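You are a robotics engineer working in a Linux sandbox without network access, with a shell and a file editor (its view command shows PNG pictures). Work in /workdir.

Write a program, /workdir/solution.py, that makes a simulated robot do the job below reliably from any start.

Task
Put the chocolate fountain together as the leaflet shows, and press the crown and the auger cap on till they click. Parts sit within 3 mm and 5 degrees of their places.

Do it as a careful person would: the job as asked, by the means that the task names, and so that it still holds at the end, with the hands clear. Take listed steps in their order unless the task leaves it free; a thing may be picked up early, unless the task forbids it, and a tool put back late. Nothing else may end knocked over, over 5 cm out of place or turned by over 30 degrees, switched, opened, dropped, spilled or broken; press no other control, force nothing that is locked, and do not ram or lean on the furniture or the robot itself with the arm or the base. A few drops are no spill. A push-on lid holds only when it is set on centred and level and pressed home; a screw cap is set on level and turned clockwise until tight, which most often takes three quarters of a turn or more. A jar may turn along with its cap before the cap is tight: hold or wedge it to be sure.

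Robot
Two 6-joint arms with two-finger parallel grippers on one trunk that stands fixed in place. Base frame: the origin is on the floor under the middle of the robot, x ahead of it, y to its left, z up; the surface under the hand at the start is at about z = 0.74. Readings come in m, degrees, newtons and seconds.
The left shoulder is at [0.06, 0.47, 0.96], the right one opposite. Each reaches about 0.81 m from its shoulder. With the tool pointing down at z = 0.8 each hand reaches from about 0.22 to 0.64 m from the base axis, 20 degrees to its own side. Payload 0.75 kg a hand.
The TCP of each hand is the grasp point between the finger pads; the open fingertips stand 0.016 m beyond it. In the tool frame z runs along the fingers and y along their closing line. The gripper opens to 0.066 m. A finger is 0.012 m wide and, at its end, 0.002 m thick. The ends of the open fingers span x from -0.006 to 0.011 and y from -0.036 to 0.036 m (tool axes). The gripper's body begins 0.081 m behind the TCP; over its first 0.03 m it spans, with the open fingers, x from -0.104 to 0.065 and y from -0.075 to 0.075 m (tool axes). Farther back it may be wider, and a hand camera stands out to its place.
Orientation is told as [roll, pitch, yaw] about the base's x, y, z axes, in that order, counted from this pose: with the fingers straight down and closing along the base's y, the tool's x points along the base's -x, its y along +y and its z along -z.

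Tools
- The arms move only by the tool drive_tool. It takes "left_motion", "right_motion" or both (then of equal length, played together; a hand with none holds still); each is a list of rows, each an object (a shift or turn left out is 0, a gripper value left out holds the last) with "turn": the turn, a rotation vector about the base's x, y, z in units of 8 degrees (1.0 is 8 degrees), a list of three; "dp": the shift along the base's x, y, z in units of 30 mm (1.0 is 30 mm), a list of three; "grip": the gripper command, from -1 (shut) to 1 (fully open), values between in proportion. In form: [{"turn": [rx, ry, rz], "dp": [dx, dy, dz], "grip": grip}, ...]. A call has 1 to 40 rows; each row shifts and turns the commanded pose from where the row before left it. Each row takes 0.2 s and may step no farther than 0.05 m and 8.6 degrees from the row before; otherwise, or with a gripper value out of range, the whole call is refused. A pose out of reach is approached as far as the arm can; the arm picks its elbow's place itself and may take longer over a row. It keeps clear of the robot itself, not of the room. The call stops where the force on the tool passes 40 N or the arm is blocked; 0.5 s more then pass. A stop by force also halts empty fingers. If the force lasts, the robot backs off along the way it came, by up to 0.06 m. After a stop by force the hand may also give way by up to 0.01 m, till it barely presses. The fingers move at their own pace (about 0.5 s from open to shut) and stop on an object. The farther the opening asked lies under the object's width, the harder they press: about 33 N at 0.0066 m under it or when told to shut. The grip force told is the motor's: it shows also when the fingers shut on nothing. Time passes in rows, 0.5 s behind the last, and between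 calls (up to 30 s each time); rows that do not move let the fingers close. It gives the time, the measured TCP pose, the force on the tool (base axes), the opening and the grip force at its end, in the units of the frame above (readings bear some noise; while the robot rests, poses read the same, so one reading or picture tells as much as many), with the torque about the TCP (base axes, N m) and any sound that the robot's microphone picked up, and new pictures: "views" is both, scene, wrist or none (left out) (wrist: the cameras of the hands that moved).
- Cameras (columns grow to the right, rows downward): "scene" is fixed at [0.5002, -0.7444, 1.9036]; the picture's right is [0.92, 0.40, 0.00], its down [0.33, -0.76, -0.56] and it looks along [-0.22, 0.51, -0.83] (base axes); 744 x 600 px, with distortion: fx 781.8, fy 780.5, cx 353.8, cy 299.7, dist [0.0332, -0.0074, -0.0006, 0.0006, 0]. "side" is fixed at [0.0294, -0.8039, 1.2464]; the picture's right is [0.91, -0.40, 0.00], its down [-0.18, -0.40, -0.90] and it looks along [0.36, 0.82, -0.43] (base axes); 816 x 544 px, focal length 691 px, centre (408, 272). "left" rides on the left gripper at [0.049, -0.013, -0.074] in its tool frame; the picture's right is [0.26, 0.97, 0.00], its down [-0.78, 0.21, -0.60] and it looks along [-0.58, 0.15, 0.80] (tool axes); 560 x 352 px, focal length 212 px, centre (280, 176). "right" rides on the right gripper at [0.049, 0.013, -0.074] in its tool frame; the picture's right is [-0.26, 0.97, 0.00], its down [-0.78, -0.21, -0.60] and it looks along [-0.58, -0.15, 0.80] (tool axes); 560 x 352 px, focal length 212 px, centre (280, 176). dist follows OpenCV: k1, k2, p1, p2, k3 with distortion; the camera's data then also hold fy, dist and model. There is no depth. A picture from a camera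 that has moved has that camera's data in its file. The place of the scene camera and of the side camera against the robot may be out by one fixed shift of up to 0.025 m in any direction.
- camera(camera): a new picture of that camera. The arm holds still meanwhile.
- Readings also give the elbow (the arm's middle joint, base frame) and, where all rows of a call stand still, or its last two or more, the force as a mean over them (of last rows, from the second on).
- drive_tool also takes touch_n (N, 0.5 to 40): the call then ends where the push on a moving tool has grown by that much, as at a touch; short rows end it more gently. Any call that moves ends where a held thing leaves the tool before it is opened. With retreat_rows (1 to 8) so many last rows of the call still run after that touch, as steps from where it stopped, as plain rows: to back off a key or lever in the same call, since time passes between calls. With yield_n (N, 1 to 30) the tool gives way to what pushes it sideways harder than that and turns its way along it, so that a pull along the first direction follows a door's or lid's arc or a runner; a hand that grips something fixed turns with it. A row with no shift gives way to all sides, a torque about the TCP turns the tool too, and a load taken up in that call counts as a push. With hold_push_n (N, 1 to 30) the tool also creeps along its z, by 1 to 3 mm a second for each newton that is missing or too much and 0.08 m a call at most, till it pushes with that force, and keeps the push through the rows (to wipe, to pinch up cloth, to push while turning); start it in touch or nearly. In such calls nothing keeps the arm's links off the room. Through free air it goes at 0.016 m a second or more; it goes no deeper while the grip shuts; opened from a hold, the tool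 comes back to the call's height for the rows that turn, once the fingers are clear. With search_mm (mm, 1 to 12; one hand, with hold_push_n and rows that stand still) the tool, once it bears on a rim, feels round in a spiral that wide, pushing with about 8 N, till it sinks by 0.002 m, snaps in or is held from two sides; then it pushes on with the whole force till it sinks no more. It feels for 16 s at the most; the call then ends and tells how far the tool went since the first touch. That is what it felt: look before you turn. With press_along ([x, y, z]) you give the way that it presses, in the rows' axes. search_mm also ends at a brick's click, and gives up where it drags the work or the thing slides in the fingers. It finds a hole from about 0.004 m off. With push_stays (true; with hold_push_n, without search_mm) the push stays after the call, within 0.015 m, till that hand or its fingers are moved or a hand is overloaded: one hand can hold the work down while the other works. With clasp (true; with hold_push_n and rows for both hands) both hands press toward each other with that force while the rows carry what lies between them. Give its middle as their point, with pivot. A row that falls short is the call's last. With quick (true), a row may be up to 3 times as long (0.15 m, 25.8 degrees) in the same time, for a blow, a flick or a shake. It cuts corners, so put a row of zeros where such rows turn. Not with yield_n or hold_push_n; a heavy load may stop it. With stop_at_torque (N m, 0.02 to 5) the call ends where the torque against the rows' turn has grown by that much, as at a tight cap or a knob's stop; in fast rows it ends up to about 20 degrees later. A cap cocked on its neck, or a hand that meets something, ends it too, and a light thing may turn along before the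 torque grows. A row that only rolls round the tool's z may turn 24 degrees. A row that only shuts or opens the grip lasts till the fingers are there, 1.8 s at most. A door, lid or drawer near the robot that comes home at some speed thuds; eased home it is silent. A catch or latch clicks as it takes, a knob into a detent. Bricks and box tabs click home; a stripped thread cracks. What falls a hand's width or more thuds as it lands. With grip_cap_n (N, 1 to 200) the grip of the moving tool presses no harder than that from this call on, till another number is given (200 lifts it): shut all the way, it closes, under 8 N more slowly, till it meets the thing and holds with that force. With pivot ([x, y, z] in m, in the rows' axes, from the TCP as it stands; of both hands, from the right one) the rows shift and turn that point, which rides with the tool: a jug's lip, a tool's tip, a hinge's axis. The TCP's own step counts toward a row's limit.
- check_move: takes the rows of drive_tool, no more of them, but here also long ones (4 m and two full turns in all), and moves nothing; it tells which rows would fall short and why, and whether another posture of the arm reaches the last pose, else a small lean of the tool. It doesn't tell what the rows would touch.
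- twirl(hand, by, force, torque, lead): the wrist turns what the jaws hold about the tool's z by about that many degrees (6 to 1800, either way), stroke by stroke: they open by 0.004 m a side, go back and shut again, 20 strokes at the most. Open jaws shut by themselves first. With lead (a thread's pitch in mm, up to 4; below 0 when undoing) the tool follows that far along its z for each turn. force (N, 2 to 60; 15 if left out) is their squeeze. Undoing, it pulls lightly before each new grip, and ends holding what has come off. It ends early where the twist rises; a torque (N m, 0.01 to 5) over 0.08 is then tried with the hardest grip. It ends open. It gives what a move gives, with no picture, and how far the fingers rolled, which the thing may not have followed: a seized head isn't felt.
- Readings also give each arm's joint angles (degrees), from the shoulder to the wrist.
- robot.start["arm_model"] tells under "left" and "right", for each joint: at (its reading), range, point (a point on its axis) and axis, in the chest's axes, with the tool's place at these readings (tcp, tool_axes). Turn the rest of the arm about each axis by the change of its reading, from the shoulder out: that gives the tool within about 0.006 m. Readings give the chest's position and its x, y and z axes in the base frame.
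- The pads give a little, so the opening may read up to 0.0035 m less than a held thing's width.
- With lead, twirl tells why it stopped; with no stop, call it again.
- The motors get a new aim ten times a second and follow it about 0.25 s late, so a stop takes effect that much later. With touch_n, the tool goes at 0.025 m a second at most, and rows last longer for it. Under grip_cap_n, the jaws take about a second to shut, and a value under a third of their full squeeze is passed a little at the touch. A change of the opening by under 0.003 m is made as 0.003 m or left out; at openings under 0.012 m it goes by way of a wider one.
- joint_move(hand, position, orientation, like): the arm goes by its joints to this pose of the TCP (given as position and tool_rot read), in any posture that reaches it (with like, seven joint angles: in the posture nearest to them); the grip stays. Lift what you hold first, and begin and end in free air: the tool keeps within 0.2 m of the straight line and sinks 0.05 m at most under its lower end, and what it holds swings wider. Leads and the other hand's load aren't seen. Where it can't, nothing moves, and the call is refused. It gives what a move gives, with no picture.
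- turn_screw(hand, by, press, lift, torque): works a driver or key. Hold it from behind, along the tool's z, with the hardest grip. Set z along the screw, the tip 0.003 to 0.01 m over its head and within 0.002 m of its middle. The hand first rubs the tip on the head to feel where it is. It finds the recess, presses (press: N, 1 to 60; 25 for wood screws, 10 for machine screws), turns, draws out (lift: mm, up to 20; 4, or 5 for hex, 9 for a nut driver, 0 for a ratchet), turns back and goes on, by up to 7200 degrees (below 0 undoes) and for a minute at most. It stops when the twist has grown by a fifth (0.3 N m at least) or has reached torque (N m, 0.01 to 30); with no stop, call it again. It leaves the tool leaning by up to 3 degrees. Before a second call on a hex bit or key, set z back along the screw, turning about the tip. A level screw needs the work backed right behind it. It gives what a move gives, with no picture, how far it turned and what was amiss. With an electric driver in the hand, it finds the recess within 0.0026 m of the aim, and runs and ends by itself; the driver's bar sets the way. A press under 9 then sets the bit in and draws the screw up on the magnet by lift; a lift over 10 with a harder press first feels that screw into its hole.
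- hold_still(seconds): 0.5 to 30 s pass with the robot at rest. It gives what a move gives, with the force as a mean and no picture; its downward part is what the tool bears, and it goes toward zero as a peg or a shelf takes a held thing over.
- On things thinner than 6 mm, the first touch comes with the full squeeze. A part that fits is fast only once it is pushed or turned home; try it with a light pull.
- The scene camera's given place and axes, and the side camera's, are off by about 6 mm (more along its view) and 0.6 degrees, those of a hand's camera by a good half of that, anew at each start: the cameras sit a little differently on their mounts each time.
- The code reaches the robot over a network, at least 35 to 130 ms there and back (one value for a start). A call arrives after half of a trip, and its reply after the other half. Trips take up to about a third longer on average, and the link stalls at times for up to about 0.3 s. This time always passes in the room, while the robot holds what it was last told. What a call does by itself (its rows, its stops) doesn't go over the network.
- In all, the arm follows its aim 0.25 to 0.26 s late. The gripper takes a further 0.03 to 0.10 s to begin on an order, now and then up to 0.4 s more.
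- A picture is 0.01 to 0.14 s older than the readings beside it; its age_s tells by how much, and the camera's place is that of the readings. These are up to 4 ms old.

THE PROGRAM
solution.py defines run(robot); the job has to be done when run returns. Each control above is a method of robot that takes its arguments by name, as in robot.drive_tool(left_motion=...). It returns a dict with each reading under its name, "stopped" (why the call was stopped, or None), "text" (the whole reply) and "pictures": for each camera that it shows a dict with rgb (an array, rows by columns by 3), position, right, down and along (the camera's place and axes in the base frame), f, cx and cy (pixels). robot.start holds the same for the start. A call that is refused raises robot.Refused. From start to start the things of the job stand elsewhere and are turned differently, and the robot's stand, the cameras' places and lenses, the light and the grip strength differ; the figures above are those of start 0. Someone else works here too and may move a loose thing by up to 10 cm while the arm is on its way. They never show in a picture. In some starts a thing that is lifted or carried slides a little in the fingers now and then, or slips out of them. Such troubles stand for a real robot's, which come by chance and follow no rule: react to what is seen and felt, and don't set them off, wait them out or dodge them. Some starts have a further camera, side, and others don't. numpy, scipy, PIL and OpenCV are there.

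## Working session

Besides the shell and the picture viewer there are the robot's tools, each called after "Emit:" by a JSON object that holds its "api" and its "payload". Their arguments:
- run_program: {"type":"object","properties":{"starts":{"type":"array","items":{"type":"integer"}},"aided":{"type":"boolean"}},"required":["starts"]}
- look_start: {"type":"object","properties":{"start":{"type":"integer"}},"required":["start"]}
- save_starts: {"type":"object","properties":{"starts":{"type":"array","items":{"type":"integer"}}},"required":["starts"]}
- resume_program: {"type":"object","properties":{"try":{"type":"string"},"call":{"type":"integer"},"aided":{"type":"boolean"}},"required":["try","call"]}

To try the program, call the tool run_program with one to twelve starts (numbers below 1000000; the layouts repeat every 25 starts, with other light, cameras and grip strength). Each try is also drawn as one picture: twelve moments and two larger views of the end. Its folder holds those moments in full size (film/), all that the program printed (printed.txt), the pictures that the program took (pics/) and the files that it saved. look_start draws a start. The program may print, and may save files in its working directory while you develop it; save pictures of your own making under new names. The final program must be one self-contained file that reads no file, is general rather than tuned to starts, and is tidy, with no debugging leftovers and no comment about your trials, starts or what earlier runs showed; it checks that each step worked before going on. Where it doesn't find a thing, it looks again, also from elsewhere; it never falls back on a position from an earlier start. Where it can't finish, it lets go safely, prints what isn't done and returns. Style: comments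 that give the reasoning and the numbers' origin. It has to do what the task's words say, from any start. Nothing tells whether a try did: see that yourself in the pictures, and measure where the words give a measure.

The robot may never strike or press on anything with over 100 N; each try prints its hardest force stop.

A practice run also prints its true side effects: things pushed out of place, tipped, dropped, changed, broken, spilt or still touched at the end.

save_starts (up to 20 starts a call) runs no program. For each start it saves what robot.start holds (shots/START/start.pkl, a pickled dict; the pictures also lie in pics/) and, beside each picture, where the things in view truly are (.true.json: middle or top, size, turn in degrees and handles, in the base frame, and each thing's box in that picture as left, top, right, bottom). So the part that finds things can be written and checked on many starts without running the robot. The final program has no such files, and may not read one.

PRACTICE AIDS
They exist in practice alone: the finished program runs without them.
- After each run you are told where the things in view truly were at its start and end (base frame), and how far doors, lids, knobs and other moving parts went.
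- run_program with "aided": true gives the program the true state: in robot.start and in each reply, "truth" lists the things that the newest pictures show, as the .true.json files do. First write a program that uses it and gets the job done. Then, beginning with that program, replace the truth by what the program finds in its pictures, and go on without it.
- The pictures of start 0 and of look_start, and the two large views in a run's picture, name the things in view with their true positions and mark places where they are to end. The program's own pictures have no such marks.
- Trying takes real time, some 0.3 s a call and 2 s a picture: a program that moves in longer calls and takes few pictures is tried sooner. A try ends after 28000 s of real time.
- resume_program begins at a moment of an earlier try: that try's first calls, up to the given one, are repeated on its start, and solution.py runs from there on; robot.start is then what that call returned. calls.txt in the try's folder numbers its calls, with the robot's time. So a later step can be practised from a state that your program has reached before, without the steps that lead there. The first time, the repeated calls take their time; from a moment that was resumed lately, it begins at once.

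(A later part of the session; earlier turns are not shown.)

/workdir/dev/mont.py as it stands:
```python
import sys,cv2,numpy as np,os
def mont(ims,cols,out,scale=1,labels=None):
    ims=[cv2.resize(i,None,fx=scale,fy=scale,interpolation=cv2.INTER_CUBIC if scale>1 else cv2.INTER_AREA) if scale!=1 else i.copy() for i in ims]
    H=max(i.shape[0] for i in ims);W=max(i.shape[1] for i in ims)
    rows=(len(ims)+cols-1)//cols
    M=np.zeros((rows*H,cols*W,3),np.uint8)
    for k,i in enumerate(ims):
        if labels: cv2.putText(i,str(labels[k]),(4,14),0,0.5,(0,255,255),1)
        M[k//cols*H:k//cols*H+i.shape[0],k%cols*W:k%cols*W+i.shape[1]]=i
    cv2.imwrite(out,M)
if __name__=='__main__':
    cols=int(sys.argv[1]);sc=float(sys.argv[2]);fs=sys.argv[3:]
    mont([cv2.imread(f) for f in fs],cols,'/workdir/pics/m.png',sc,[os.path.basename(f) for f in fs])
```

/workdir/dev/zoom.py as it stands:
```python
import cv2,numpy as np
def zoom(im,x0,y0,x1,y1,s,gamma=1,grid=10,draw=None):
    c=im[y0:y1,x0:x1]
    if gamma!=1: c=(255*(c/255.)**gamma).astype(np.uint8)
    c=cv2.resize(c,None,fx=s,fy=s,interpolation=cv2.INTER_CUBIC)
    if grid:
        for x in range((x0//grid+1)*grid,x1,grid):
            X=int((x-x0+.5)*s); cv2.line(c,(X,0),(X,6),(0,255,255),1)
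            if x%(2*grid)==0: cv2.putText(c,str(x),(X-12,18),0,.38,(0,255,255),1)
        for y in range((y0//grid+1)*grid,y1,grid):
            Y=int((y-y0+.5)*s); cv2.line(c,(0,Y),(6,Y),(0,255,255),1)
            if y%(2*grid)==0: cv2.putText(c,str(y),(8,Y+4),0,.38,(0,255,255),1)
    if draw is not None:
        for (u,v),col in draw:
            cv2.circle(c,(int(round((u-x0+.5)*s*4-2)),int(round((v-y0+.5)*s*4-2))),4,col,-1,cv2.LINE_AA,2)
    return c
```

```bash
cd /workdir && cat src/c_model.py && cat src/d_arm.py
```

```text
# ---------------------------------------------------------------------------
# The hands and the parts (mm, measured from close pictures)
# ---------------------------------------------------------------------------

SIDE = {"left": -1, "right": 1}

# The finger on the tool's +y side, shut.  Its three straight outlines (the tip
# and the two flanks) tell where the hand's camera sits against the fingers.
FINGER_LINES = np.array([[[9.58, 0, 15.66], [0.54, -0.16, 15.41]],
                         [[-1.1, -0.1, 15.64], [-25.38, 6.61, -51.6]],
                         [[8.15, 2.18, 16.69], [17.81, 22.43, -30.63]]])
FINGER_BLADE = [[9.6, 0, 15.7], [-1.1, 0, 15.7], [8.6, 2.3, 16.3], [-1, 2.3, 16], [-28, 7.4, -59],
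                [17.8, 22.5, -30.6], [18, 4.6, -30.6], [-21, 30, -55], [20, 7.4, -59], [20, 35, -59]]
FINGER_KNUCKLE = [[x, y, z] for y in (6, 36)
                  for x, z in ((18, -35), (27, -45), (28, -54), (21, -60), (21, -85), (-20, -85), (-20, -58))]
FINGER_BLOCKS = {s: (Block(np.multiply(FINGER_BLADE, [1, s, 1]), FINGER_LINES * [1, s, 1]),
                     Block(np.multiply(FINGER_KNUCKLE, [1, s, 1]))) for s in (-1, 1)}


def fingers(tool, opening):
    """The two blades and the two knuckles of a hand at this opening."""
    return [Frame(t=[0, s * opening / 2, 0], parent=tool, shape=FINGER_BLOCKS[s][i]) for i in (0, 1) for s in (-1, 1)]


def tier(rim, low, high):
    """A steel dome with a collar, from the dome's radius at its rim and at 6.5 and 12 mm."""
    return Turned([(18.8, 0, 0), (rim, 0), (low, 6.5, 0), (high, 12, 0), (22.8 + 0.38 * (rim - 22.8), 15.7, 0),
                   (23, 16.1), (23, 30), (18.8, 30), (18.8, 0, 0)])


SHAPES = {
    "base": Turned([(0, 8), (64, 8), (61, 58, 0), (57, 68.5, 0), (70.5, 68.5), (77.2, 83.7, 0), (81, 90), (76, 90),
                    (70, 72.2), (14.5, 66), (14.5, 76), (12.5, 78), (3.6, 78), (3.6, 101, 0), (2.6, 102, 0),
                    (0, 102)]),
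    "bearing": Turned([(4.4, 0), (13.4, 0), (13.4, 8), (4.4, 8), (4.4, 0)]),
    "auger": Screw([(0, 0), (13.5, 0), (13.5, 17), (6.5, 17, 0), (6.5, 142), (2.9, 142, 0), (2.9, 177.6, 0),
                    (0, 177.6)], radius=13.3, low=18.2, high=134, pitch=16.9),
    "tower": Turned([(15, 0, 0), (22, 0), (22, 40), (18.1, 40), (18.1, 165, 0), (15.6, 168, 0), (14.9, 168),
                     (15, 0, 0)]),
    "large tier": tier(56, 53.6, 46.7),
    "medium tier": tier(46, 44.4, 39.4),
    "small tier": tier(36, 35.15, 32.2),
    "spacer": Turned([(18.8, 0.3), (23, 0.3), (23, 11.6), (18.8, 11.6), (18.8, 0.3)]),
    "crown": Turned([(0, 0), (22.5, 0), (22.5, 12.4, 0), (26, 22), (25, 22, 0), (21.15, 14), (3.6, 14), (3.6, 11, 0)]),
    "cap": Turned([(0, 0), (9, 0), (9, 15.2, 0), (6, 20), (0, 20)]),
}
# ---------------------------------------------------------------------------
# The arms
# ---------------------------------------------------------------------------

# Lengths and joint ranges as in robot.start["arm_model"]; the ranges less a margin.
SHOULDER = np.array([0.06, 0.47, 0.96])
UPPER_ARM, FOREARM, HAND = np.array([0.06, 0.0, 0.30]), 0.30, 0.1998
LOWEST = np.radians([-170, -98, 6, -170, -100, -170])
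HIGHEST = np.radians([170, 66, 174, 170, 121, 170])
FINGERS_DOWN = np.diag([-1.0, 1.0, -1.0])
WIDEST = 0.066
TCP = np.zeros(3)
STILL = {"dp": [0.0, 0.0, 0.0]}


def forward(shoulder, q):
    """Axes and place of the tool at these joint angles, and its Jacobian."""
    upper = rot_z(q[0]) @ rot_y(q[1])
    fore = upper @ rot_y(q[2] - np.pi / 2)
    wrist_axes = fore @ rot_x(q[3]) @ rot_y(q[4])
    elbow = shoulder + upper @ UPPER_ARM
    wrist = elbow + fore[:, 0] * FOREARM
    tcp = wrist + wrist_axes[:, 0] * HAND
    axes = np.array([UP, upper[:, 1], upper[:, 1], fore[:, 0], wrist_axes[:, 1], wrist_axes[:, 0]])
    levers = tcp - np.array([shoulder, shoulder, elbow, wrist, wrist, wrist])
    return wrist_axes @ rot_x(q[5]) @ rot_y(np.pi / 2), tcp, np.vstack([np.cross(axes, levers).T, axes.T])


def backward(shoulder, target, attitude, point=TCP):
    """Joint angles that bring a point of the tool to the target, and whether they are well within reach.

    The attitude is (tilt, roll, yaw): the fingers point `tilt` above straight
    down and `yaw` to the left of straight away from the shoulder.  Without
    yaw the forearm stays unrolled, so the wrist can straighten without a flip.
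    """
    tilt, roll, yaw = attitude
    axes = rot_y(-tilt) @ FINGERS_DOWN @ rot_z(roll)
    x, y, _ = target - shoulder
    aside = (axes @ point)[1] / np.hypot(x, y)
    axes = rot_z(np.arctan2(y, x) - np.arcsin(np.clip(aside, -1, 1)) + yaw) @ axes
    x, y, up = target - axes @ (point + HAND * UP) - shoulder
    out, a, b = np.hypot(x, y), np.linalg.norm(UPPER_ARM), FOREARM
    span = np.clip(np.hypot(out, up), 0.05, a + b - 2 * MM)
    upper = np.arctan2(up, out) + np.arccos((a * a + span * span - b * b) / (2 * a * span))
    fore = np.arctan2(up, out) - np.arccos((b * b + span * span - a * a) / (2 * b * span))
    lean = np.pi / 2 - upper - np.arctan2(UPPER_ARM[0], UPPER_ARM[2])
    q = np.array([np.arctan2(y, x), lean, np.pi / 2 - fore - lean, 0, np.pi / 2 + fore - tilt, roll])
    if yaw:
        W = rot_y(fore) @ rot_z(-q[0]) @ axes @ rot_y(-np.pi / 2)
        q[3:] = np.arctan2(W[1, 0], -W[2, 0]), np.arccos(W[0, 0]), np.arctan2(W[0, 1], W[0, 2])
    in_front = (target - shoulder)[:2] @ [x, y] > 0 and out > 0.13
    return q, bool(in_front and span < a + b - 12 * MM and (q > LOWEST).all() and (q < HIGHEST).all())


def upright(axis):
    """The attitude at which this direction of the tool points up."""
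    # With the fingers nearly straight down, rolling hardly moves the direction.
    roll = np.arctan2(axis[1], -axis[0]) if axis[0] < -0.15 else 0.0
    turned = rot_z(roll) @ axis
    return np.arctan2(-turned[0], -turned[2]), roll, 0.0


class Lag:
    """How far each joint comes to rest from its aim: it sags, and friction holds it back.

    Both grow with the weight that the joint bears.  The first guess (degrees)
    is a mean of step responses; a Kalman filter follows the arm at hand.
    """

    def __init__(self):
        self.terms = np.radians([[0, 0, 0.13, 0], [0.1, 1.22, 0.27, 0.6], [0.03, 0.33, 0.4, 0],
                                 [0, 0, 0.15, 0], [0.12, 0.3, 0.23, 0], [0, 0, 0.1, 0]])
        self.cov = np.tile(np.eye(4) * (0.08 * DEG) ** 2, (6, 1, 1))

    @staticmethod
    def factors(q, way):
        upper, fore, hand = np.sin(q[1] + 0.2), np.sin(q[1] + q[2]), np.sin(q[1] + q[2] + q[4])
        load = np.array([0, 0.8 * upper + 0.45 * fore + 0.1 * hand, fore + 0.25 * hand, 0, hand, 0])
        return np.c_[np.ones(6), load, -way, -way * abs(load)]

    def expected(self, q, way):
        return (self.factors(q, way) * self.terms).sum(1)

    def learn(self, q, way, lag, joints):
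        factors, miss = self.factors(q, way), lag - self.expected(q, way)
        for j in np.flatnonzero(joints & (abs(miss) < 0.7 * DEG)):
            self.cov[j] += np.eye(4) * (0.02 * DEG) ** 2
            gain = self.cov[j] @ factors[j] / (factors[j] @ self.cov[j] @ factors[j] + (0.13 * DEG) ** 2)
            self.terms[j] += gain * miss[j]
            self.cov[j] -= np.outer(gain, factors[j] @ self.cov[j])


class Rig:
    """The robot and its newest readings."""

    def __init__(self, robot):
        self.robot, self.reading = robot, dict(robot.start)
        self.arms = [Arm(self, name) for name in SIDE]
        # The covariance of the joints' offsets and of the base's place.  The wrist's joints
        # read up to some degrees off, the large ones some tenths.
        self.doubt = np.diag(np.r_[np.tile(np.radians([0.6, 0.6, 0.6, 1.5, 1.5, 2.5]), 2), 0.01, 0.01, 0.001] ** 2)

    def call(self, tool, **arguments):
        reply = getattr(self.robot, tool)(**arguments)
        self.reading.update(reply)
        return reply


class Arm:
    """One arm.  All its poses and joint angles are true ones: the readings plus the calibrated offsets."""

    def __init__(self, rig, name):
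        self.rig, self.name, side = rig, name, SIDE[name]
        self.shoulder = SHOULDER * [1, -side, 1]
        self.mirror = np.array([side, 1, 1, side, 1, side])
        self.offset = np.zeros(6)
        self.lag, self.way = Lag(), np.zeros(6)   # way: the sense in which each joint last turned
        self.attitude, self.seen_at = None, None
        self.aim = None    # the commanded joint angles, as the robot counts them; None when not known
        self.mount = self.find_mount()

    def find_mount(self):
        """Where the camera sits on the hand: the fingers' outlines in the first picture tell."""
        side = SIDE[self.name]
        along, right = unit(np.array([-0.577, -side * 0.153, 0.802])), np.array([-side * 0.256, 0.967, 0])
        right = unit(right - along * (right @ along))
        mount = Frame(np.c_[right, np.cross(along, right), along], [0.0485, side * 0.013, -0.0743],
                      spread=[3.5 * MM] * 3 + [0.25 * DEG] * 3)
        view = View(self.rig.reading["pictures"][self.name], mount)
        lines = FINGER_LINES + [0, self.opening() / 2 / MM, 0]
        tips = Frame(shape=Block(FINGER_BLADE, np.vstack([lines, lines * [1, -1, 1]])))
        shifts = lattice(([1, 0, 0], 11 * MM, MM), ([0, 1, 0], 11 * MM, MM), (UP, 9 * MM, 3 * MM))
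        mount.t = mount.t - best_shift([view], tips, [], shifts, blur=2.0)[0]
        Fit([view], [tips])
        return mount.R, mount.t

    def opening(self):
        return self.rig.reading[self.name + "_grip_width"]

    def joints(self):
        """The joint angles; the position reading is finer than theirs and sharpens them."""
        q = np.radians(np.delete(self.rig.reading[self.name + "_joint angles"], 2)) * self.mirror
        _, tcp, J = forward(self.shoulder, q)
        return q + np.linalg.pinv(J[:3]) @ (self.rig.reading[self.name + "_position"] - tcp) + self.offset

    def pose(self):
        return forward(self.shoulder, self.joints())[:2]

    def where(self, point=TCP):
        R, t = self.pose()
        return t + R @ point

    def outward(self, place):
        """The level direction from the shoulder to a place."""
        return unit((place - self.shoulder) * [1, 1, 0])

    def swing(self, q):
        """Go by the joints; after this the robot's aim is known exactly."""
        aim = q - self.offset
        R, t, _ = forward(self.shoulder, aim)
        self.rig.call("joint_move", hand=self.name, position=t.tolist(),
                      orientation=Rotation.from_matrix(R @ FINGERS_DOWN).as_euler("xyz", degrees=True).tolist(),
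                      like=np.insert(np.degrees(aim * self.mirror), 2, 0).tolist())
        self.aim = aim

    def drive(self, aims, opening=None, rest=0):
        """Send rows that take the aim through these joint angles."""
        R, t, _ = forward(self.shoulder, self.aim)
        rows = []
        for aim in aims:
            next_R, next_t, _ = forward(self.shoulder, aim)
            rows.append({"dp": ((next_t - t) / 0.03).tolist(), "turn": (rotvec(next_R @ R.T) / (8 * DEG)).tolist()})
            R, t, self.aim = next_R, next_t, aim
        rows += [dict(STILL) for _ in range(rest)]
        if opening is not None:
            rows[0]["grip"] = float(np.clip(2 * opening / WIDEST - 1, -1, 1))
        for first in range(0, len(rows), 40):
            reply = self.rig.call("drive_tool", **{self.name + "_motion": rows[first:first + 40]})
        return reply

    def follow(self, path, **options):
        """Take the joints through free air, aiming ahead of the path by what they are going to lag."""
        at, aim, run, aims = self.joints(), self.aim, np.zeros(6), []
        for q in path:
            moves, way = abs(q - at) > 0.05 * DEG, np.sign(q - at)
            run = np.where(moves, np.where(way == self.way, run, 0) + abs(q - at), run)
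            self.way, at = np.where(moves, way, self.way), np.where(moves, q, at)
            aim = np.where(moves, q - self.offset - self.lag.expected(q, self.way), aim)
            aims.append(aim)
        reply = self.drive(aims, **options)
        self.lag.learn(at, self.way, self.joints() - self.offset - aim, run > 0.5 * DEG)
        return reply

    def nudge(self, change, rows=1):
        """Turn the joints on by small angles; one that reverses gets its friction's play on top."""
        q, moves = self.joints(), abs(change) > 0.03 * DEG
        way = np.where(moves, np.sign(change), self.way)
        play = self.lag.expected(q, self.way) - self.lag.expected(q, way)
        sag = self.lag.expected(q, way) - self.lag.expected(q + change, way)
        self.way = way
        return self.drive(self.aim + play + np.outer(np.arange(1, rows + 1) / rows, moves * (change + sag)), rest=1)

    def rates(self, point):
        """How a point of the tool shifts, and how the tool turns, with each joint."""
        R, _, J = forward(self.shoulder, self.joints())
        return J[:3] + np.cross(J[3:].T, R @ point).T, J[3:]

    def shift(self, by, point, turn=(0, 0, 0)):
        """Shift a point of the tool a short way, with as few joints stirring as can be."""
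        shifts, turns = self.rates(point)
        # The turn about the upright is left free, as the parts are round.
        A = np.vstack([shifts, 0.2 * turns[:2], 1e-3 * np.diag([1, 1, 1, 5, 1, 1])])
        change = np.linalg.lstsq(A, np.r_[by, 0.2 * np.asarray(turn)[:2], np.zeros(6)], rcond=None)[0]
        return self.nudge(change, 1 + int(np.linalg.norm(by) / (5 * MM)))

    def trim(self, target, point, within=0.3 * MM, tries=4):
        """Bring a point over the target with the wrist alone: the large joints go by steps of a millimetre."""
        for _ in range(tries):
            miss = (target - self.where(point))[:2]
            if np.linalg.norm(miss) < within:
                break
            shifts, turns = self.rates(point)
            A = np.vstack([shifts[:2, 3:], 0.02 * turns[:2, 3:], 0.01 * np.eye(3)])
            change = np.linalg.lstsq(A, np.r_[miss, np.zeros(5)], rcond=None)[0]
            self.nudge(np.r_[0, 0, 0, np.clip(change, -1.2 * DEG, 1.2 * DEG)])

    def line(self, start, end, point=TCP, step=0.025):
        """Joint angles from one (place, attitude) round the shoulder to another, and whether the arm can follow."""
        ends = []
        for place, attitude in (start, end):
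            x, y, _ = place - self.shoulder
            ends.append(np.r_[np.arctan2(y, x), np.hypot(x, y), place[2], attitude])
        change = ends[1] - ends[0]
        length = np.linalg.norm(change[:3] * [max(ends[0][1], ends[1][1]), 1, 1])
        turn = np.hypot(change[3], abs(change[[0, 4, 5]]).sum())
        path, good = [], True
        for share in np.linspace(0, 1, 2 + int(max(length / step, turn / (4.5 * DEG)))):
            bearing, away, z, *attitude = ends[0] + share * change
            place = np.r_[self.shoulder[:2] + away * np.array([np.cos(bearing), np.sin(bearing)]), z]
            q, within = backward(self.shoulder, place, attitude, point)
            good = good and within and (not path or abs(q - path[-1]).max() < 14 * DEG)
            path.append(q)
        return path[1:], good

    def move(self, target, attitude=None, point=TCP, step=0.025, **options):
        """Take a point of the tool to the target, by `step` in each fifth of a second."""
        start = self.where(point), self.attitude
        self.attitude = self.attitude if attitude is None else attitude
        return self.follow(self.line(start, (target, self.attitude), point, step)[0], **options)

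    def settle(self, target, attitude=None, point=TCP, within=0.7 * MM, tries=4, **options):
        """Move to the target and correct till the readings put the point there."""
        for _ in range(tries):
            self.move(target, attitude, point, **options)
            miss = target - self.where(point)
            if np.hypot(miss[0], miss[1]) < within and abs(miss[2]) < 2 * within:
                break

    def grip(self, opening):
        return self.drive([], opening=opening, rest=4)

    def look(self):
        """A picture from the hand."""
        picture = self.rig.call("camera", camera=self.name)["pictures"][self.name]
        tool = Frame(*self.pose())
        view = View(picture, Frame(*self.mount, parent=tool))
        view.arm, view.tool, view.fingers = self, tool, fingers(tool, self.opening())
        view.read = self.joints() - self.offset
        return view
```

```bash
cd /workdir && cat src/e_see.py && cat src/f_room.py
```

```text
# ---------------------------------------------------------------------------
# Finding the parts on the table
# ---------------------------------------------------------------------------

TABLE = 0.74
WOOD, PLAIN, DARK, RED, BLUE = range(5)

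# What is seen round a standing part: (colour, radius, height) of some rings, in mm.
MARKS = {
    "base": [(PLAIN, 40, 70), (PLAIN, 72, 85), (RED, 45, 30)],
    "bearing": [(BLUE, 9, 8), (WOOD, 22, 0)],
    "auger": [(PLAIN, 6, 8), (PLAIN, 6, 30), (PLAIN, 6, 70), (PLAIN, 4, 130), (WOOD, 24, 0)],
    "tower": [(PLAIN, 10, 70), (PLAIN, 10, 100), (PLAIN, 10, 130), (PLAIN, 12, 160), (WOOD, 36, 0)],
    "large tier": [(PLAIN, 28, 15), (PLAIN, 45, 15), (WOOD, 66, 0)],
    "medium tier": [(PLAIN, 28, 15), (PLAIN, 37, 15), (WOOD, 56, 0)],
    "small tier": [(PLAIN, 21, 30), (PLAIN, 28, 15), (WOOD, 46, 0)],
    "spacer": [(DARK, 21, 8), (WOOD, 5, 0), (WOOD, 33, 0)],
    "crown": [(RED, 12, 15), (RED, 22, 15), (WOOD, 40, 0)],
    "cap": [(DARK, 3, 8), (DARK, 3, 15), (WOOD, 20, 0)],
}
ON_TABLE = [5 * MM, 5 * MM, 0.02 * MM, 0.01 * DEG, 0.01 * DEG, 0.01 * DEG]


def ramp(value, low, high):
    return np.clip((value - low) / (high - low), 0, 1)


def colours(view):
    """For each pixel how much it looks like each colour, and last whether the fingers leave it free."""
    if "colours" not in view.cache:
        logs = np.log(cv2.GaussianBlur(view.rgb, (0, 0), 0.7) + 0.04)
        # Ratios of the channels hardly change with the light; the wood's own show the camera's cast.
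        warm, pale, level = logs[..., 0] - logs[..., 1], logs[..., 1] - logs[..., 2], logs.mean(2)
        woody = (warm > 0.08) & (warm < 0.45) & (pale > 0.17) & (pale < 0.6)
        usual = [np.median(a[woody]) if woody.mean() > 0.02 else b for a, b in ((warm, .21), (pale, .3), (level, -.6))]
        warm, pale, level = warm - usual[0], pale - usual[1], level - usual[2]
        other = ramp(np.hypot(warm, pale), 0.1, 0.24)
        red, blue = ramp(warm - pale, 0.35, 0.7), ramp(-warm - pale, 0.8, 1.2)
        dark = ramp(-level, 0.35, 0.8) * (1 - red) * (1 - blue)
        columns, rows = np.meshgrid(*[np.arange(2, n, 4) for n in view.size])
        R, eye = view.frame.world()
        rays = np.c_[(np.c_[columns.ravel(), rows.ravel()] - view.centre) / view.focal, np.ones(rows.size)]
        free = cv2.erode(view.clear(eye + rays @ R.T).reshape(rows.shape).astype(np.float32), None)
        view.cache["colours"] = np.dstack([1 - other, other * (1 - red) * (1 - blue), dark * other, red, blue,
                                           cv2.resize(free, tuple(view.size))]).astype(np.float32)
    return view.cache["colours"]


class Chart:
    """Top-down maps of the colours that the views see at some heights over a stretch of the table."""

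    CELL = 2.5 * MM

    def __init__(self, views, low, high):
        self.views, self.layers = views, {}
        self.grid = np.stack(np.meshgrid(*[np.arange(a, b, self.CELL) for a, b in zip(low, high)], indexing="ij"), -1)

    def layer(self, height):
        if height not in self.layers:
            points = np.dstack([self.grid, np.full(self.grid.shape[:2], TABLE + height * MM)])
            total, weights = 0, 1e-2
            for view in self.views:
                pixels, way = view.project(points), points - view.frame.world()[1]
                seen = view.sample(pixels, colours(view)[..., :3]), view.sample(pixels, colours(view)[..., 3:])
                # Near and steep views show the most and are hidden the least.
                weight = seen[1][..., 2] * view.inside(pixels) * way[..., 2] ** 2 / (way ** 2).sum(-1) ** 2
                total, weights = total + weight[..., None] * np.dstack(seen), weights + weight
            self.layers[height] = (total / weights[..., None]).astype(np.float32)
        return self.layers[height]

    def candidates(self, name, count):
        """The places whose colours suit the part best, each with a score from 0 to 1."""
        score = 1.0
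        for colour, radius, height in MARKS[name]:
            steps = np.arange(-int(radius * MM / self.CELL) - 2, int(radius * MM / self.CELL) + 3)
            ring = np.exp(-(np.hypot(*np.meshgrid(steps, steps)) - radius * MM / self.CELL) ** 2)
            score = score * np.maximum(cv2.filter2D(self.layer(height)[..., colour], -1, ring / ring.sum()), 0)
        score = score ** (1 / len(MARKS[name]))
        found = []
        while len(found) < count and score.max() > 0.15:
            place = self.grid.reshape(-1, 2)[score.argmax()]
            found.append((np.r_[place, TABLE], score.max()))
            score = score * (np.linalg.norm(self.grid - place, axis=-1) > 1.2 * SHAPES[name].radius + 5 * MM)
        return found


def standing(name, place, spread=ON_TABLE):
    """A frame for a part that stands on the table; only the auger's turn about its axis shows."""
    body = Frame(t=place, shape=SHAPES[name], spread=np.r_[spread[:5], 0.5 if name == "auger" else spread[5]])
    body.name = name
    return body


def facing(views, body, count):
    """The views that show a body largest."""
    def worth(view):
        points = body.t + np.outer([0.1, 0.5, 0.9], UP * body.shape.height)
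        share = (view.inside(view.project(points)) & view.clear(points)).mean()
        return share / np.linalg.norm(points[1] - view.frame.world()[1]) ** 2
    return sorted((view for view in views if worth(view) > 0), key=worth, reverse=True)[:count]


def align(views, body, others, shifts, blur=1.2):
    """Shift a body, and turn it if it is the auger, to where its edges fit best.  Gives how well."""
    start, tried = body.R, []
    for turn in np.arange(0, 360, 60 if isinstance(body.shape, Screw) else 360) * DEG:
        body.R = start @ rot_z(turn)
        tried.append((*best_shift(views, body, others, shifts, blur), body.R))
    shift, score, body.R = max(tried, key=lambda t: t[1])
    body.t, body.R0 = body.t + shift, body.R0 @ start.T @ body.R
    return score


def across(half, step):
    return lattice(([1, 0, 0], half, step), ([0, 1, 0], half, step))


def sightings(chart, name, others, count=4):
    """Where the chart's views may show this part standing: bodies with a `merit`, the best first."""
    found = []
    for place, colour in chart.candidates(name, count):
        body = standing(name, place)
        views = facing(chart.views, body, 5)
        half = 4 * MM + 0.2 * body.shape.radius
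        body.edges, body.colour = align(views, body, others, across(half, 1.5 * MM)), colour
        body.merit = body.edges * colour
        found.append(body)
    return sorted(found, key=lambda body: -body.merit)


def apart(a, b):
    """The gap between two parts on the table."""
    return np.linalg.norm((a.t - b.t)[:2]) - a.shape.radius - b.shape.radius


class Calibration(Fit):
    """A fit in which the hands' poses err as the joints' offsets do: one step of a Kalman filter.

    `scatter` is how far each view's pose may be off beyond that (shift, turn).
    """

    def __init__(self, views, base, bodies, blocks, reaches, scatter):
        self.rig = views[0].arm.rig
        self.H = np.zeros((6 * len(views) + 6, 15))
        self.H[-6:-3, 12:] = np.eye(3)
        for i, view in enumerate(views):
            j = 6 * self.rig.arms.index(view.arm)
            view.tool.R0, view.tool.t0, J = forward(view.arm.shoulder, view.read + view.arm.offset)
            self.H[6 * i:6 * i + 6, j:j + 6] = J
        noise = np.r_[np.tile(np.repeat(scatter, 3), len(views)), [0.01 * MM] * 3, [0.01 * DEG] * 3]
        self.expected = self.H @ self.rig.doubt @ self.H.T + np.diag(noise ** 2)
        super().__init__(views, bodies, blocks, reaches, ([view.tool for view in views] + [base], self.expected))

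    def accept(self):
        """Take over what the fit has shown of the offsets and the base."""
        n = len(self.expected)
        gain = self.rig.doubt @ self.H.T @ np.linalg.inv(self.expected)
        change = gain @ np.concatenate([frame.offset() for frame in self.free[:n // 6]])
        self.rig.doubt = self.rig.doubt - gain @ (self.expected - self.cov[:n, :n]) @ gain.T
        for arm, more in zip(self.rig.arms, change[:12].reshape(2, 6)):
            arm.offset = arm.offset + more
        self.free[n // 6 - 1].expect(None)


FAR_VIEWS, NEAR_VIEWS = (0.7 * MM, 0.25 * DEG), (0.12 * MM, 0.06 * DEG)
WORK_AREA = (0.15, -0.62), (0.66, 0.56)   # as far as the hands can work


def find_base(views):
    """Find the base and, by it, the joints' offsets."""
    chart, best = Chart(views, *WORK_AREA), None
    for place, colour in chart.candidates("base", 3):
        base = standing("base", place)
        merit = colour * align(facing(views, base, 8), base, [], across(30 * MM, 3 * MM), blur=3.0)
        if best is None or merit > best[0]:
            best = merit, base
    if best is None:
        return None
    base = best[1]
    base.expect(ON_TABLE)
    for view in facing(views, base, len(views)):
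        R = view.frame.world()[0]
        distance = np.linalg.norm(base.t - view.tool.t)
        shift, score = best_shift([view], base, [], distance * lattice((R[:, 0], 0.07, 0.005), (R[:, 1], 0.07, 0.005)))
        view.tool.t = view.tool.t - shift * (score > 0.2)
    return base if Calibration(views, base, [base], [], (6, 5, 4, 3, 2, 2), FAR_VIEWS).support()[1] > 0.3 else None


def find_parts(views, names, known, low=WORK_AREA[0], high=WORK_AREA[1]):
    """The named parts as far as the views show them; no two get the same place."""
    chart, wanted, found = Chart(views, low, high), list(names), []
    seen = [body for name in set(names) for body in sightings(chart, name, known, 3 + names.count(name))]
    for body in sorted(seen, key=lambda body: -body.merit):
        if body.name in wanted and body.merit > 0.12 and all(apart(body, b) > -8 * MM for b in found + known):
            wanted.remove(body.name)
            body.expect(np.sqrt(np.diag(body.cov)))
            found.append(body)
    return found


# ---------------------------------------------------------------------------
# Room for the hands
# ---------------------------------------------------------------------------

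def skin(corners, spacing):
    """Points on the surface of the convex solid with these corners (mm)."""
    corners, points = np.array(corners, float), {}
    for a, b, c in corners[ConvexHull(corners).simplices]:
        n = int(max(np.linalg.norm([a - b, b - c, c - a], axis=1)) / spacing) + 1
        for i, j in zip(*np.triu_indices(n + 1)):
            point = a + i / n * (b - a) + (n - j) / n * (c - a)
            points.setdefault(tuple(np.round(point / spacing)), point)
    return np.vstack([corners, list(points.values())]) * MM


def box(x, y, z):
    return [[a, b, c] for a in x for b in y for c in z]


FINGER_SKIN = np.vstack([skin(FINGER_BLADE, 8), skin(FINGER_KNUCKLE, 14)])
# The fingers' rail, the housings on either side of it, and the motors up to the wrist.
BODY_SKIN = np.vstack([skin(box((-30, 30), (-75, 75), (-81, -115)), 14),
                       skin(box((-104, -30), (-28, 28), (-96, -150)), 12),
                       skin(box((30, 65), (-25, 25), (-81, -111)), 14),
                       skin(box((-40, 40), (-45, 45), (-115, -240)), 22)])
DISTANCES = {}


def distances(shape):
    """The distance from a part in mm, tabled by radius and by height from 100 mm under its foot."""
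    if shape not in DISTANCES:
        free = np.ones((400, 200), np.uint8)
        cv2.fillPoly(free, [np.round(shape.rz / MM + [0, 100]).astype(np.int32)], 0)
        if isinstance(shape, Screw):
            free[100:100 + round(shape.high / MM), :round(shape.radius / MM) + 1] = 0
        DISTANCES[shape] = cv2.distanceTransform(free, cv2.DIST_L2, cv2.DIST_MASK_PRECISE)
    return DISTANCES[shape]


def distance(points, bodies):
    """The least distance of the points from these bodies; anything over 0.1 m counts as that."""
    least = 0.1
    for body in bodies:
        R, t = body.world()
        local = (points - t) @ R / MM
        radius, height = np.hypot(local[:, 0], local[:, 1]) + 0.5, local[:, 2] + 100.5
        near = (radius < 200) & (height >= 0) & (height < 400)
        if near.any():
            least = min(least, distances(body.shape)[height[near].astype(int), radius[near].astype(int)].min() * MM)
    return least


def hull_points(body):
    """Points round a part, in its parent's frame."""
    turns = np.arange(12) * 30 * DEG
    heights = np.linspace(0, body.shape.height, 2 + int(body.shape.height / 0.02))
    ring = body.shape.radius * np.c_[np.cos(turns), np.sin(turns), 0 * turns]
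    return (ring + heights[:, None, None] * UP).reshape(-1, 3) @ body.R.T + body.t


class Room:
    """What stands on the table, and how far a hand stays from it."""

    LEAFLET_TOP = TABLE + 0.27
    PLATFORM = 0.17, 0.835   # front edge and top of the plate that the arms stand on

    def __init__(self, base, loose):
        self.base, self.loose, self.mounted = base, loose, []
        # Leaflets stand behind the parts.  No more is taken to be free than the parts themselves show.
        self.back = np.full(2, base.t[0] + base.shape.radius + 12 * MM)
        self.left = self.right = base.t[1]
        for body in loose:
            self.widen(body)

    def widen(self, body):
        side = int(body.t[1] > 0)
        self.back[side] = max(self.back[side], body.t[0] + body.shape.radius + 18 * MM)
        self.left, self.right = max(self.left, body.t[1]), min(self.right, body.t[1])

    def fountain(self):
        return [self.base] + self.mounted

    def bodies(self):
        return self.fountain() + self.loose

    def bounds(self, points):
        """The least distance of the points from the leaflets and the platform."""
        x, y, z = points.T
        # The right leaflet leans away from the robot, the left one towards it.
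        right = np.maximum((self.back[0] - x) * 0.85 + (z - TABLE) * 0.5, y - 0.02)
        left = np.maximum(self.back[1] - x, -0.02 - y)
        leaflets = np.maximum(np.minimum(left, right), z - self.LEAFLET_TOP)
        return min(leaflets.min(), np.maximum(x - self.PLATFORM[0], z - self.PLATFORM[1]).min())

    def clearance(self, arm, path, opening, load=None, meant=()):
        """The least gap round a hand and its load along a path of joint angles.

        The fingers and the load may touch the table and the bodies that are `meant`.
        """
        ends = FINGER_SKIN + [0, opening / 2, 0]
        ends = np.vstack([ends, ends * [1, -1, 1]] + ([hull_points(load)] if load else []))
        poses = [forward(arm.shoulder, q)[:2] for q in path]
        ends, body = (np.vstack([points @ R.T + t for R, t in poses]) for points in (ends, BODY_SKIN))
        bodies = self.bodies()
        return min(distance(ends, [b for b in bodies if b not in meant]), distance(body, bodies),
                   self.bounds(ends), self.bounds(body), body[:, 2].min() - TABLE + 4 * MM)
```

```bash
cd /workdir && cat dev/e5.py && cat dev/rec.py && cat dev/play.py
```

```text
PAD = np.array([4.3, 0, 11]) * MM
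# width, grip heights, tilt
HOLD={'bearing':(27,[8],30),'auger':(27,[100,120],40),'tower':(36,[90,110],55),'large tier':(46,[25],48),'spacer':(46,[8.5],40),
'medium tier':(46,[25],40),'small tier':(46,[25],40),'crown':(52,[20],35),'cap':(18,[12],35)}
# name, seat, highest thing to pass over, mouth
STEPS=[('bearing',78,102,102),('auger',86,102,102),('tower',66,264,220),('large tier',106,264,234),('spacer',136,264,234),('medium tier',148,264,234),('spacer',178,264,234),('small tier',190,264,234),('crown',223,264,253),('cap',248,264,264)]
SURVEY=((12,.22,1.04,0),(45,.24,1.04,0),(64,.36,1.04,5),(60,.47,1.04,0),(58,.42,1.04,30),(38,.33,1.04,22),(12,.30,1.04,15))
NAME={'fountain base':'base','auger bearing':'bearing','fountain auger':'auger','fountain tower':'tower','tier spacer':'spacer','fountain crown':'crown','auger cap':'cap'}
LEVEL=np.zeros(3)
def polar(a,az,r,z): az=az*DEG*SIDE[a.name]; return np.r_[a.shoulder[:2]+r*np.array([np.cos(az),np.sin(az)]),z]
def mm(v): return np.round(np.asarray(v)*1e3,1).tolist()
def lean(R): return np.round(R[:2,2]/DEG,1).tolist()
class Job:
    def __init__(s,robot):
        s.rig=Rig(robot); s.arms=s.rig.arms; s.step=0
    def true(s,name):
        return [(t['centre'],t['tilt']) for t in s.rig.reading.get('truth',[]) if NAME.get(t['name'],t['name'])==name]
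    def survey(s):
        views=[]; T={}
        def note():
            for t in s.rig.reading['truth']:
                if NAME.get(t['name'],t['name']) in SHAPES: T[t['name'],round(t['centre'][0],2),round(t['centre'][1],2)]=t
        note()
        for a in s.arms: a.swing(backward(a.shoulder,polar(a,15,.22,1.07),LEVEL)[0]); a.attitude=LEVEL
        for a in s.arms:
            for az,r,z,t in SURVEY:
                a.move(polar(a,az,r,z),np.array([t*DEG,0,0])); views.append(a.look()); note()
            a.move(polar(a,15,.22,1.07),LEVEL)
        B=[standing(NAME.get(t['name'],t['name']),np.r_[t['centre'][:2],TABLE]) for t in T.values()]
        base=[b for b in B if b.name=='base'][0]; B.remove(base)
        for view in facing(views, base, len(views)):
            R = view.frame.world()[0]
            d = np.linalg.norm(base.t - view.tool.t)
            shift, score = best_shift([view], base, [], d * lattice((R[:, 0], 0.07, 0.005), (R[:, 1], 0.07, 0.005)))
            view.tool.t = view.tool.t - shift * (score > 0.2)
        Calibration(views,base,[base],[],(6,5,4,3,2,2),FAR_VIEWS)
        for b in B: align(facing(views,b,5),b,[base],across(9*MM,1.5*MM))
        f=Calibration(views,base,[base]+B,[],(4,3,2,2,1.5),FAR_VIEWS); f.accept(); print('offsets',np.round([a.offset/DEG for a in s.arms],1).tolist(),'support %.2f'%f.support()[1])
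        s.room=Room(base,B)
    def route(s,arm,start,end,point,opening,load=None,meant=()):
        best=None,-1
        for z in np.arange(max(start[0][2],end[0][2]),1.13,.03):
            a,b=np.r_[start[0][:2],z],np.r_[end[0][:2],z]
            stops=[start,(a,start[1]),(a,start[1]*[1,1,0]),(b,end[1]*[1,1,0]),(b,end[1]),end]
            legs=[arm.line(p,q,point) for p,q in zip(stops,stops[1:])]
            if not all(g for _,g in legs): continue
            room=s.room.clearance(arm,[q for p,_ in legs[1:4] for q in p],opening,load)
            if room>best[1]: best=[q for (p,_),u,v in zip(legs,stops,stops[1:]) if not (np.allclose(u[0],v[0]) and np.allclose(u[1],v[1])) for q in p],room
            if room>.025: break
        return best
    def travel(s,arm,place,attitude,point=TCP,load=None,**k):
        path,room=s.route(arm,(arm.where(point),arm.attitude),(place,attitude),point,arm.opening(),load)
        if room<.012: print('  tight route',mm(room))
        arm.attitude=np.array(attitude)
        if path: return arm.follow(path,**k)
    def park(s,arm):
        if np.linalg.norm(arm.where()-polar(arm,15,.22,1.07))>.02: s.travel(arm,polar(arm,15,.22,1.07),LEVEL,opening=WIDEST)
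    def at_table(s,arm,body,h,at):
        room=s.room; p=body.t+h*UP; w=min(WIDEST,HOLD[body.name][0]*MM+.018)
        q,ok=backward(arm.shoulder,p,at,PAD)
        if not ok: return -1
        c=room.clearance(arm,[q],w,None,[body])
        if c<.005: return c
        hover=p-.045*forward(arm.shoulder,q)[0][:,2]; top=np.r_[p[:2],max(1.03,p[2]+.05)]; over=np.r_[hover[:2],top[2]]
        P=[]; flat=at*[1,1,0]
        for a,b in (((over,flat),(over,at)),((over,at),(hover,at)),((hover,at),(p,at)),((p,at),(top,at)),((top,at),(top,flat))):
            q,ok=arm.line(a,b,PAD,.03)
            if not ok: return -1
            P+=q
        return room.clearance(arm,P,w,None,[body])
    def at_seat(s,arm,step,h,tilt):
        name,seat,over,mouth=step; room=s.room
        p=room.base.t+(seat*MM+h)*UP; top=room.base.t+((over+10)*MM+h)*UP; at=(tilt,0,0)
        q,ok=arm.line((top,at),(p,at),PAD,.03)
        if not ok: return -1
        me=Frame(t=p-h*UP,shape=SHAPES[name]); room.mounted.append(me)
        c=room.clearance(arm,q[-1:],HOLD[name][0]*MM+.012,None,room.fountain()); room.mounted.pop()
        return min(c,room.clearance(arm,q,HOLD[name][0]*MM,None,room.fountain()))
    def plan(s,step):
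        name=step[0]; _,H,t0=HOLD[name]
        S={(arm,h*MM,t):s.at_seat(arm,step,h*MM,t*DEG) for arm in s.arms for h in H for t in range(t0-20,t0+21,5)}
        opts=sorted([(abs(t-t0)+abs(y)*.3,arm,h,np.radians([t,0,y]),body) for (arm,h,t),c in S.items() if c>.008 for y in (0,20,-20,40,-40,60,-60,80,-80) for body in s.room.loose if body.name==name],key=lambda o:o[0])
        best=(-9,)
        for _,arm,h,at,body in opts:
            c=s.at_table(arm,body,h,at)
            if c>best[0]: best=(c,arm,h,at,body)
            if c>.010: break
        return best
    def pick(s,arm,body,h,at):
        room=s.room; w=min(WIDEST,HOLD[body.name][0]*MM+.018)
        z=forward(arm.shoulder,backward(arm.shoulder,body.t+h*UP,at,PAD)[0])[0][:,2]
        s.travel(arm,body.t+h*UP-.045*z,at,PAD,opening=WIDEST)
        view=arm.look(); others=[b for b in room.bodies() if b is not body]; old=body.t
        sc=align([view],body,others,across(12*MM,1*MM))
        body.expect([5*MM,5*MM,1*MM,.3*DEG,.3*DEG,.5 if body.name=='auger' else 1e-4])
        f=Fit([view],[body],others,(4,3,2,1.5)); print('  hover: moved',mm(body.t-old),'score %.2f support %.2f'%(sc,f.support()[1]),s.true(body.name))
        arm.move(body.t+h*UP+2*MM*UP,at,PAD,step=.012,opening=w); arm.settle(body.t+h*UP,at,PAD,within=1*MM,tries=2)
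        print('  miss',mm(arm.where(PAD)-body.t-h*UP),end=' ')
        r=arm.grip(0); print('width',mm(arm.opening()),r[arm.name+'_grasp_force'])
        R,t=arm.pose(); held=Frame(R.T@body.R,R.T@(body.t-t),shape=body.shape); held.name=body.name; held.t[1]-=(held.t+held.R[:,2]*h)[1]
        room.loose.remove(body)
        r=arm.move(arm.where(PAD)+.04*UP,at,PAD,step=.012); 
        s.see_held(arm,held,[]); return held
    def loosen(s,held,shift,turn):
        A=np.eye(6); A[:3,3:]=np.cross(np.eye(3),held.t-PAD).T
        cov=A@np.diag(np.r_[shift,shift/2,shift,[turn]*3]**2)@A.T
        if held.name=='auger': cov[3:,3:]+=.2**2*np.outer(held.R[:,2],held.R[:,2])
        held.expect(cov)
    def see_held(s,arm,held,more):
        view=arm.look(); held.parent=view.tool; s.loosen(held,2*MM,3*DEG)
        f=Fit([view],[held],(),(8,6,4,3,2,1.5))
        print('  in hand: shift',mm(held.t-held.t0),'support %.2f'%f.support()[1],'lean',lean(held.world()[0]),'width',mm(arm.opening()),s.true(held.name))
    def observe(s,bodies,held=None,holder=None,reaches=(8,6,4,3,2,1.5),views=None):
        room=s.room; views=views or [a.look() for a in s.arms]
        for i,(a,v) in enumerate(zip(s.arms,views)):
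            far=1 if a.seen_at is None else min(1,np.linalg.norm(v.read-a.seen_at)/.5)
            s.rig.doubt[6*i:6*i+6,6*i:6*i+6]+=np.diag(np.radians([.06,.1,.1,.25,.25,.25])**2)*(far+.05); a.seen_at=v.read
            if a is holder: held.parent=v.tool
        s.rig.doubt[12:14,12:14]+=np.eye(2)*(.2*MM)**2
        both=views[0].fingers+views[1].fingers
        for v in views: v.fingers=both
        old=[a.offset for a in s.arms]
        f=Calibration(views,room.base,bodies,room.loose,reaches,NEAR_VIEWS); f.accept(); s.fit=f; f.moved=[v.tool.offset() for v in views]
        return f
    def watch(s,arm,z):
        p=s.room.base.t*[1,1,0]+z*UP; best=None
        for tilt,d in ((50,.135),(42,.15),(35,.17),(28,.19)):
            at=np.radians([tilt,0,0]); q,ok=backward(arm.shoulder,p,at,d*UP); c=s.room.clearance(arm,[q],WIDEST) if ok else -1
            if best is None or c>best[0]: best=c,at,d
            if c>.025: break
        R,t,_=forward(arm.shoulder,backward(arm.shoulder,p,best[1],best[2]*UP)[0]); s.travel(arm,t,best[1])
    def measure(s,arm,held,spread=(1*MM,1*DEG)):
        room=s.room; s.loosen(held,*spread)
        f=s.observe([held]+room.fountain(),held,arm)
        R,t=held.world(); B,b=room.base.world(); T=s.true(held.name); Tb=s.true('base')
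        tr=min([(np.linalg.norm(np.subtract(c,t)),mm(np.subtract(c,Tb[0][0])+[0,0,.051]-R[:,2]*held.shape.height/2),k) for c,k in T])[1:] if T and Tb else ''
        print('  see',mm(B.T@(t-b)),lean(B.T@R),'true',*tr,'inn',*[mm(m[:3]) for m in f.moved],'sup',' '.join('%.2f'%f.support(x,v)[1] for x in (held,room.base) for v in f.views))
    def place(s,arm,held,step):
        name,seat,over,mouth=step; room=s.room; other=s.arms[s.arms.index(arm)-1]
        def att(): return np.array(upright(held.R[:,2]))
        def axis(z):
            guide=room.mounted[1 if name in('tower','crown','cap') else 2].world()[1] if len(room.mounted)>1 else room.base.t
            return np.r_[guide[:2],room.base.t[2]+z*MM]
        def height(): return (arm.where(held.t)[2]-room.base.t[2])/MM
        def sink(z):
            r=arm.shift((z-height())*MM*UP,held.t); e=arm.where(held.t)-axis(z)
            print('  z %.0f'%z,mm(e),r['stopped'] or '',r.get('sound',''),end=''); return e[2]
        held.parent=None
        s.travel(arm,axis(over+12),att(),held.t,load=held)
        s.watch(other,TABLE+mouth*MM)
        s.measure(arm,held,(1.5*MM,2*DEG))
        for attempt in range(4):
            if over>mouth+5 and not attempt: arm.move(axis(over+8),att(),held.t)
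            arm.settle(axis(mouth+11),att(),held.t,within=1.2*MM,tries=3,step=.008)
            arm.shift((mouth+4-height())*MM*UP,held.t); arm.trim(axis(0),held.t,.6*MM,2)
            s.measure(arm,held,(.7*MM,.7*DEG))
            arm.trim(axis(0),held.t); print('  trimmed',mm(arm.where(held.t)-axis(mouth+4)),end='')
            if sink(mouth-5)<3*MM: break
            print(); s.measure(arm,held)
        else: raise SystemExit
        stalls=0
        while stalls<2:
            z=max(height()-14,seat-4)
            short=sink(z)
            if height()<seat+1.5: break
            if short>4*MM:
                stalls+=1; print(); s.measure(arm,held)
                if stalls<2: z=height(); arm.settle(axis(z+8),att(),held.t,within=1.2*MM,tries=2,step=.008); arm.trim(axis(0),held.t,.5*MM,2)
            else: arm.trim(axis(0),held.t,1*MM,1)
        print(); s.measure(arm,held,(1.5*MM,2*DEG))
        R,t=held.world(); B,b=room.base.world()
        arm.grip(min(WIDEST,HOLD[name][0]*MM+.016))
        arm.move(arm.where()-.05*arm.pose()[0][:,2],step=.012)
        body=Frame(B.T@R,B.T@(t-b),parent=room.base,shape=held.shape); body.name=name
        views=[a.look() for a in s.arms]
        body.t=body.t+best_shift(views,body,room.fountain(),lattice((B[:,2],25*MM,MM),(B[:,0],2*MM,MM),(B[:,1],2*MM,MM)))[0]
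        body.expect([1*MM,1*MM,3*MM,2*DEG,2*DEG,.3 if name=='auger' else 1e-4]); room.mounted.append(body)
        f=s.observe(room.fountain(),views=views,reaches=(6,4,3,2,1.5))
        print('  mounted',mm(body.t),lean(body.R),'sup %.2f'%f.support(body)[1],s.true(name),s.true('base'))
        body.R=rot_z(np.arctan2(body.R[1,0],body.R[0,0])); t=body.t; body.t=t*[0,0,1]
        body.expect([.3*MM]*3+[.15*DEG]*2+[.2 if name=='auger' else 1e-4])
    def work(s):
        if not hasattr(s,'room'): s.survey()
        while s.step<LAST:
            checkpoint(s); step=STEPS[s.step]
            c,arm,h,at,body=s.plan(step); print(step[0],arm.name,mm(h),np.degrees(at).round().tolist(),'room',mm(c))
            s.park(s.arms[s.arms.index(arm)-1])
            held=s.pick(arm,body,h,at); s.place(arm,held,step); s.step+=1
        checkpoint(s)
        for a in s.arms: s.park(a)
LAST=8
def run(robot): Job(robot).work()


# ---- development only ----
import pickle as _pk, time as _time, traceback as _tb, os as _os, sys as _sys
RESUME = None
_G = globals()
def _ids():
    d = {'shape:' + k: v for k, v in SHAPES.items()}
    d.update({'finger:%d%d' % (s, i): FINGER_BLOCKS[s][i] for s in (-1, 1) for i in (0, 1)})
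    d.update({'class:' + k: v for k, v in _G.items() if isinstance(v, type) and v.__module__ == Frame.__module__})
    return d
def save_state(job, path):
    ids = {id(v): k for k, v in _ids().items()}; ids[id(job.rig.robot)] = 'robot'
    class P(_pk.Pickler):
        def persistent_id(s, o): return ids.get(id(o)) or ('none' if isinstance(o, (View, Fit)) else None)
        def reducer_override(s, o):
            if id(type(o)) in ids: return (object.__new__, (type(o),), o.__dict__) if hasattr(o, '__dict__') and not isinstance(o, tuple) else (type(o), tuple(o))
            return NotImplemented
    pics = job.rig.reading.pop('pictures', None)
    with open(path, 'wb') as f: P(f).dump(job)
    job.rig.reading['pictures'] = pics
def load_state(path, robot):
    ids = _ids(); ids['robot'] = robot; ids['none'] = None
    class U(_pk.Unpickler):
        def persistent_load(s, k): return ids[k]
    with open(path, 'rb') as f: return U(f).load()
def checkpoint(job):
    r = job.rig.robot
    if isinstance(r, Rec):
        n = len(r.log) - 1 + r.first; save_state(job, 'state_%d.pkl' % n); print('[call %d]' % n, end=' ')
class Rec:
    def __init__(s, robot):
        s.r = robot; s.start = robot.start; s.Refused = robot.Refused; s.log = [('start', {}, s.pack(robot.start))]; s.first = 0
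    def pack(s, r):
        r = dict(r)
        if r.get('pictures'): r['pictures'] = {k: dict(p, rgb=cv2.imencode('.png', np.asarray(p['rgb']))[1]) for k, p in r['pictures'].items()}
        return r
    def __getattr__(s, n):
        def f(**k):
            r = getattr(s.r, n)(**k); s.log.append((n, k, s.pack(r))); return r
        return f
    def save(s): _pk.dump(s.log, open('log.pkl', 'wb'))
_main = run
def run(robot):
    r = Rec(robot)
    try:
        if RESUME:
            r.first = RESUME[1]; load_state('/workdir/runs/%s/state_%d.pkl' % RESUME, r).work()
        else: _main(r)
    except (Exception, SystemExit): _tb.print_exc()
    finally: r.save()
"""offline replay of the present build against a logged try: play(run, call) -> job, with FITS collected"""
import sys,glob,pickle,json,os
sys.path.insert(0,'/workdir/dev')
exec(compile(open(os.environ.get('SOL','/workdir/solution.py')).read(),'solution.py','exec'))
from zoom import zoom
from mont import mont
np.set_printoptions(suppress=True,linewidth=200)
def bgr(v): return (v.rgb[:,:,::-1]*255).astype(np.uint8)
def overlay(fit,view,s=3,box=None,gamma=.8,bodies=None,pad=12):
    d=[];P=[]
    for m in fit.matches:
        if m['view'] is view and (bodies is None or m['body'] in bodies):
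            ok=m['clear']*np.exp(-(m.get('rest',m['offset'])/.8)**2); px=m['pixels']
            d+=[(p,(0,255,0) if o>.5 else (0,255,255) if o>.15 else (0,0,255)) for p,o in zip(px,ok)]; P.append(px)
    if box is None:
        if not P: return bgr(view)
        P=np.vstack(P); box=np.r_[np.maximum(P.min(0)-pad,0),np.minimum(P.max(0)+pad,view.size)].astype(int)
    if s>20: s=min(8,s/max(box[2]-box[0],box[3]-box[1]))
    return zoom(bgr(view),*box,s,gamma,0,d)
def unpack(r):
    r=dict(r)
    if r.get('pictures'): r['pictures']={k:dict(p,rgb=cv2.imdecode(p['rgb'],1)) for k,p in r['pictures'].items()}
    return r
class Done(BaseException): pass
def rundir(name): return sorted(glob.glob(f'/workdir/runs/{name}*' if '_' not in name else f'/workdir/runs/{name}'))[-1]
def log(name): return pickle.load(open(rundir(name)+'/log.pkl','rb'))
class Tape:
    Refused=RuntimeError
    def __init__(s,name,call=0,last=1e9):
        s.dir=rundir(name); s.L=log(name); first=min([int(f.split('_')[-1][:-4]) for f in glob.glob(s.dir+'/state_*.pkl')]+[1e9]) if 'RESUME = (' in open(s.dir+'/solution.py').read() else 0
        s.first=first; s.i=call-first; s.start=unpack(s.L[0][2]); s.last=last-first
    def __getattr__(s,n):
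        def f(**k):
            if s.i+1>=len(s.L) or s.i>=s.last: raise Done
            if n!='camera':
                if s.L[s.i+1][0]=='camera': return {'stopped':None,'text':'',**{a:b for l in s.L[max(0,s.i-3):s.i+1] for a,b in l[2].items() if a!='pictures'}}
                s.i+=1; return unpack(s.L[s.i][2])
            r={}
            while True:
                s.i+=1
                if s.i>=len(s.L): raise Done
                r.update(s.L[s.i][2])
                if s.L[s.i][0]=='camera' and s.L[s.i][1]==k: return unpack(r)
        return f
FITS=[]; _init=Fit.__init__
def _hook(self,*a,**k):
    _init(self,*a,**k); FITS.append(self)
    if 'TAPE' in globals(): self.call=TAPE.i+TAPE.first
Fit.__init__=_hook
def play(name,call=0,last=1e9,prep=None):
    global TAPE; TAPE=t=Tape(name,call,last); job=None
    try:
        job=load_state(f'{t.dir}/state_{call}.pkl',t) if call else Job(t)
        if prep: prep(job)
        job.work()
    except (Done,SystemExit): pass
    return job
def show(fits,cols=2,s=760,out='/workdir/pics/m.png',**k):
    mont([overlay(f,v,s,**k) for f in fits for v in f.views],cols,out,1,[f'{getattr(f,"call","")} {getattr(getattr(v,"arm",0),"name","")} {f.support(None,v)[1]:.2f}' for f in fits for v in f.views])
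```

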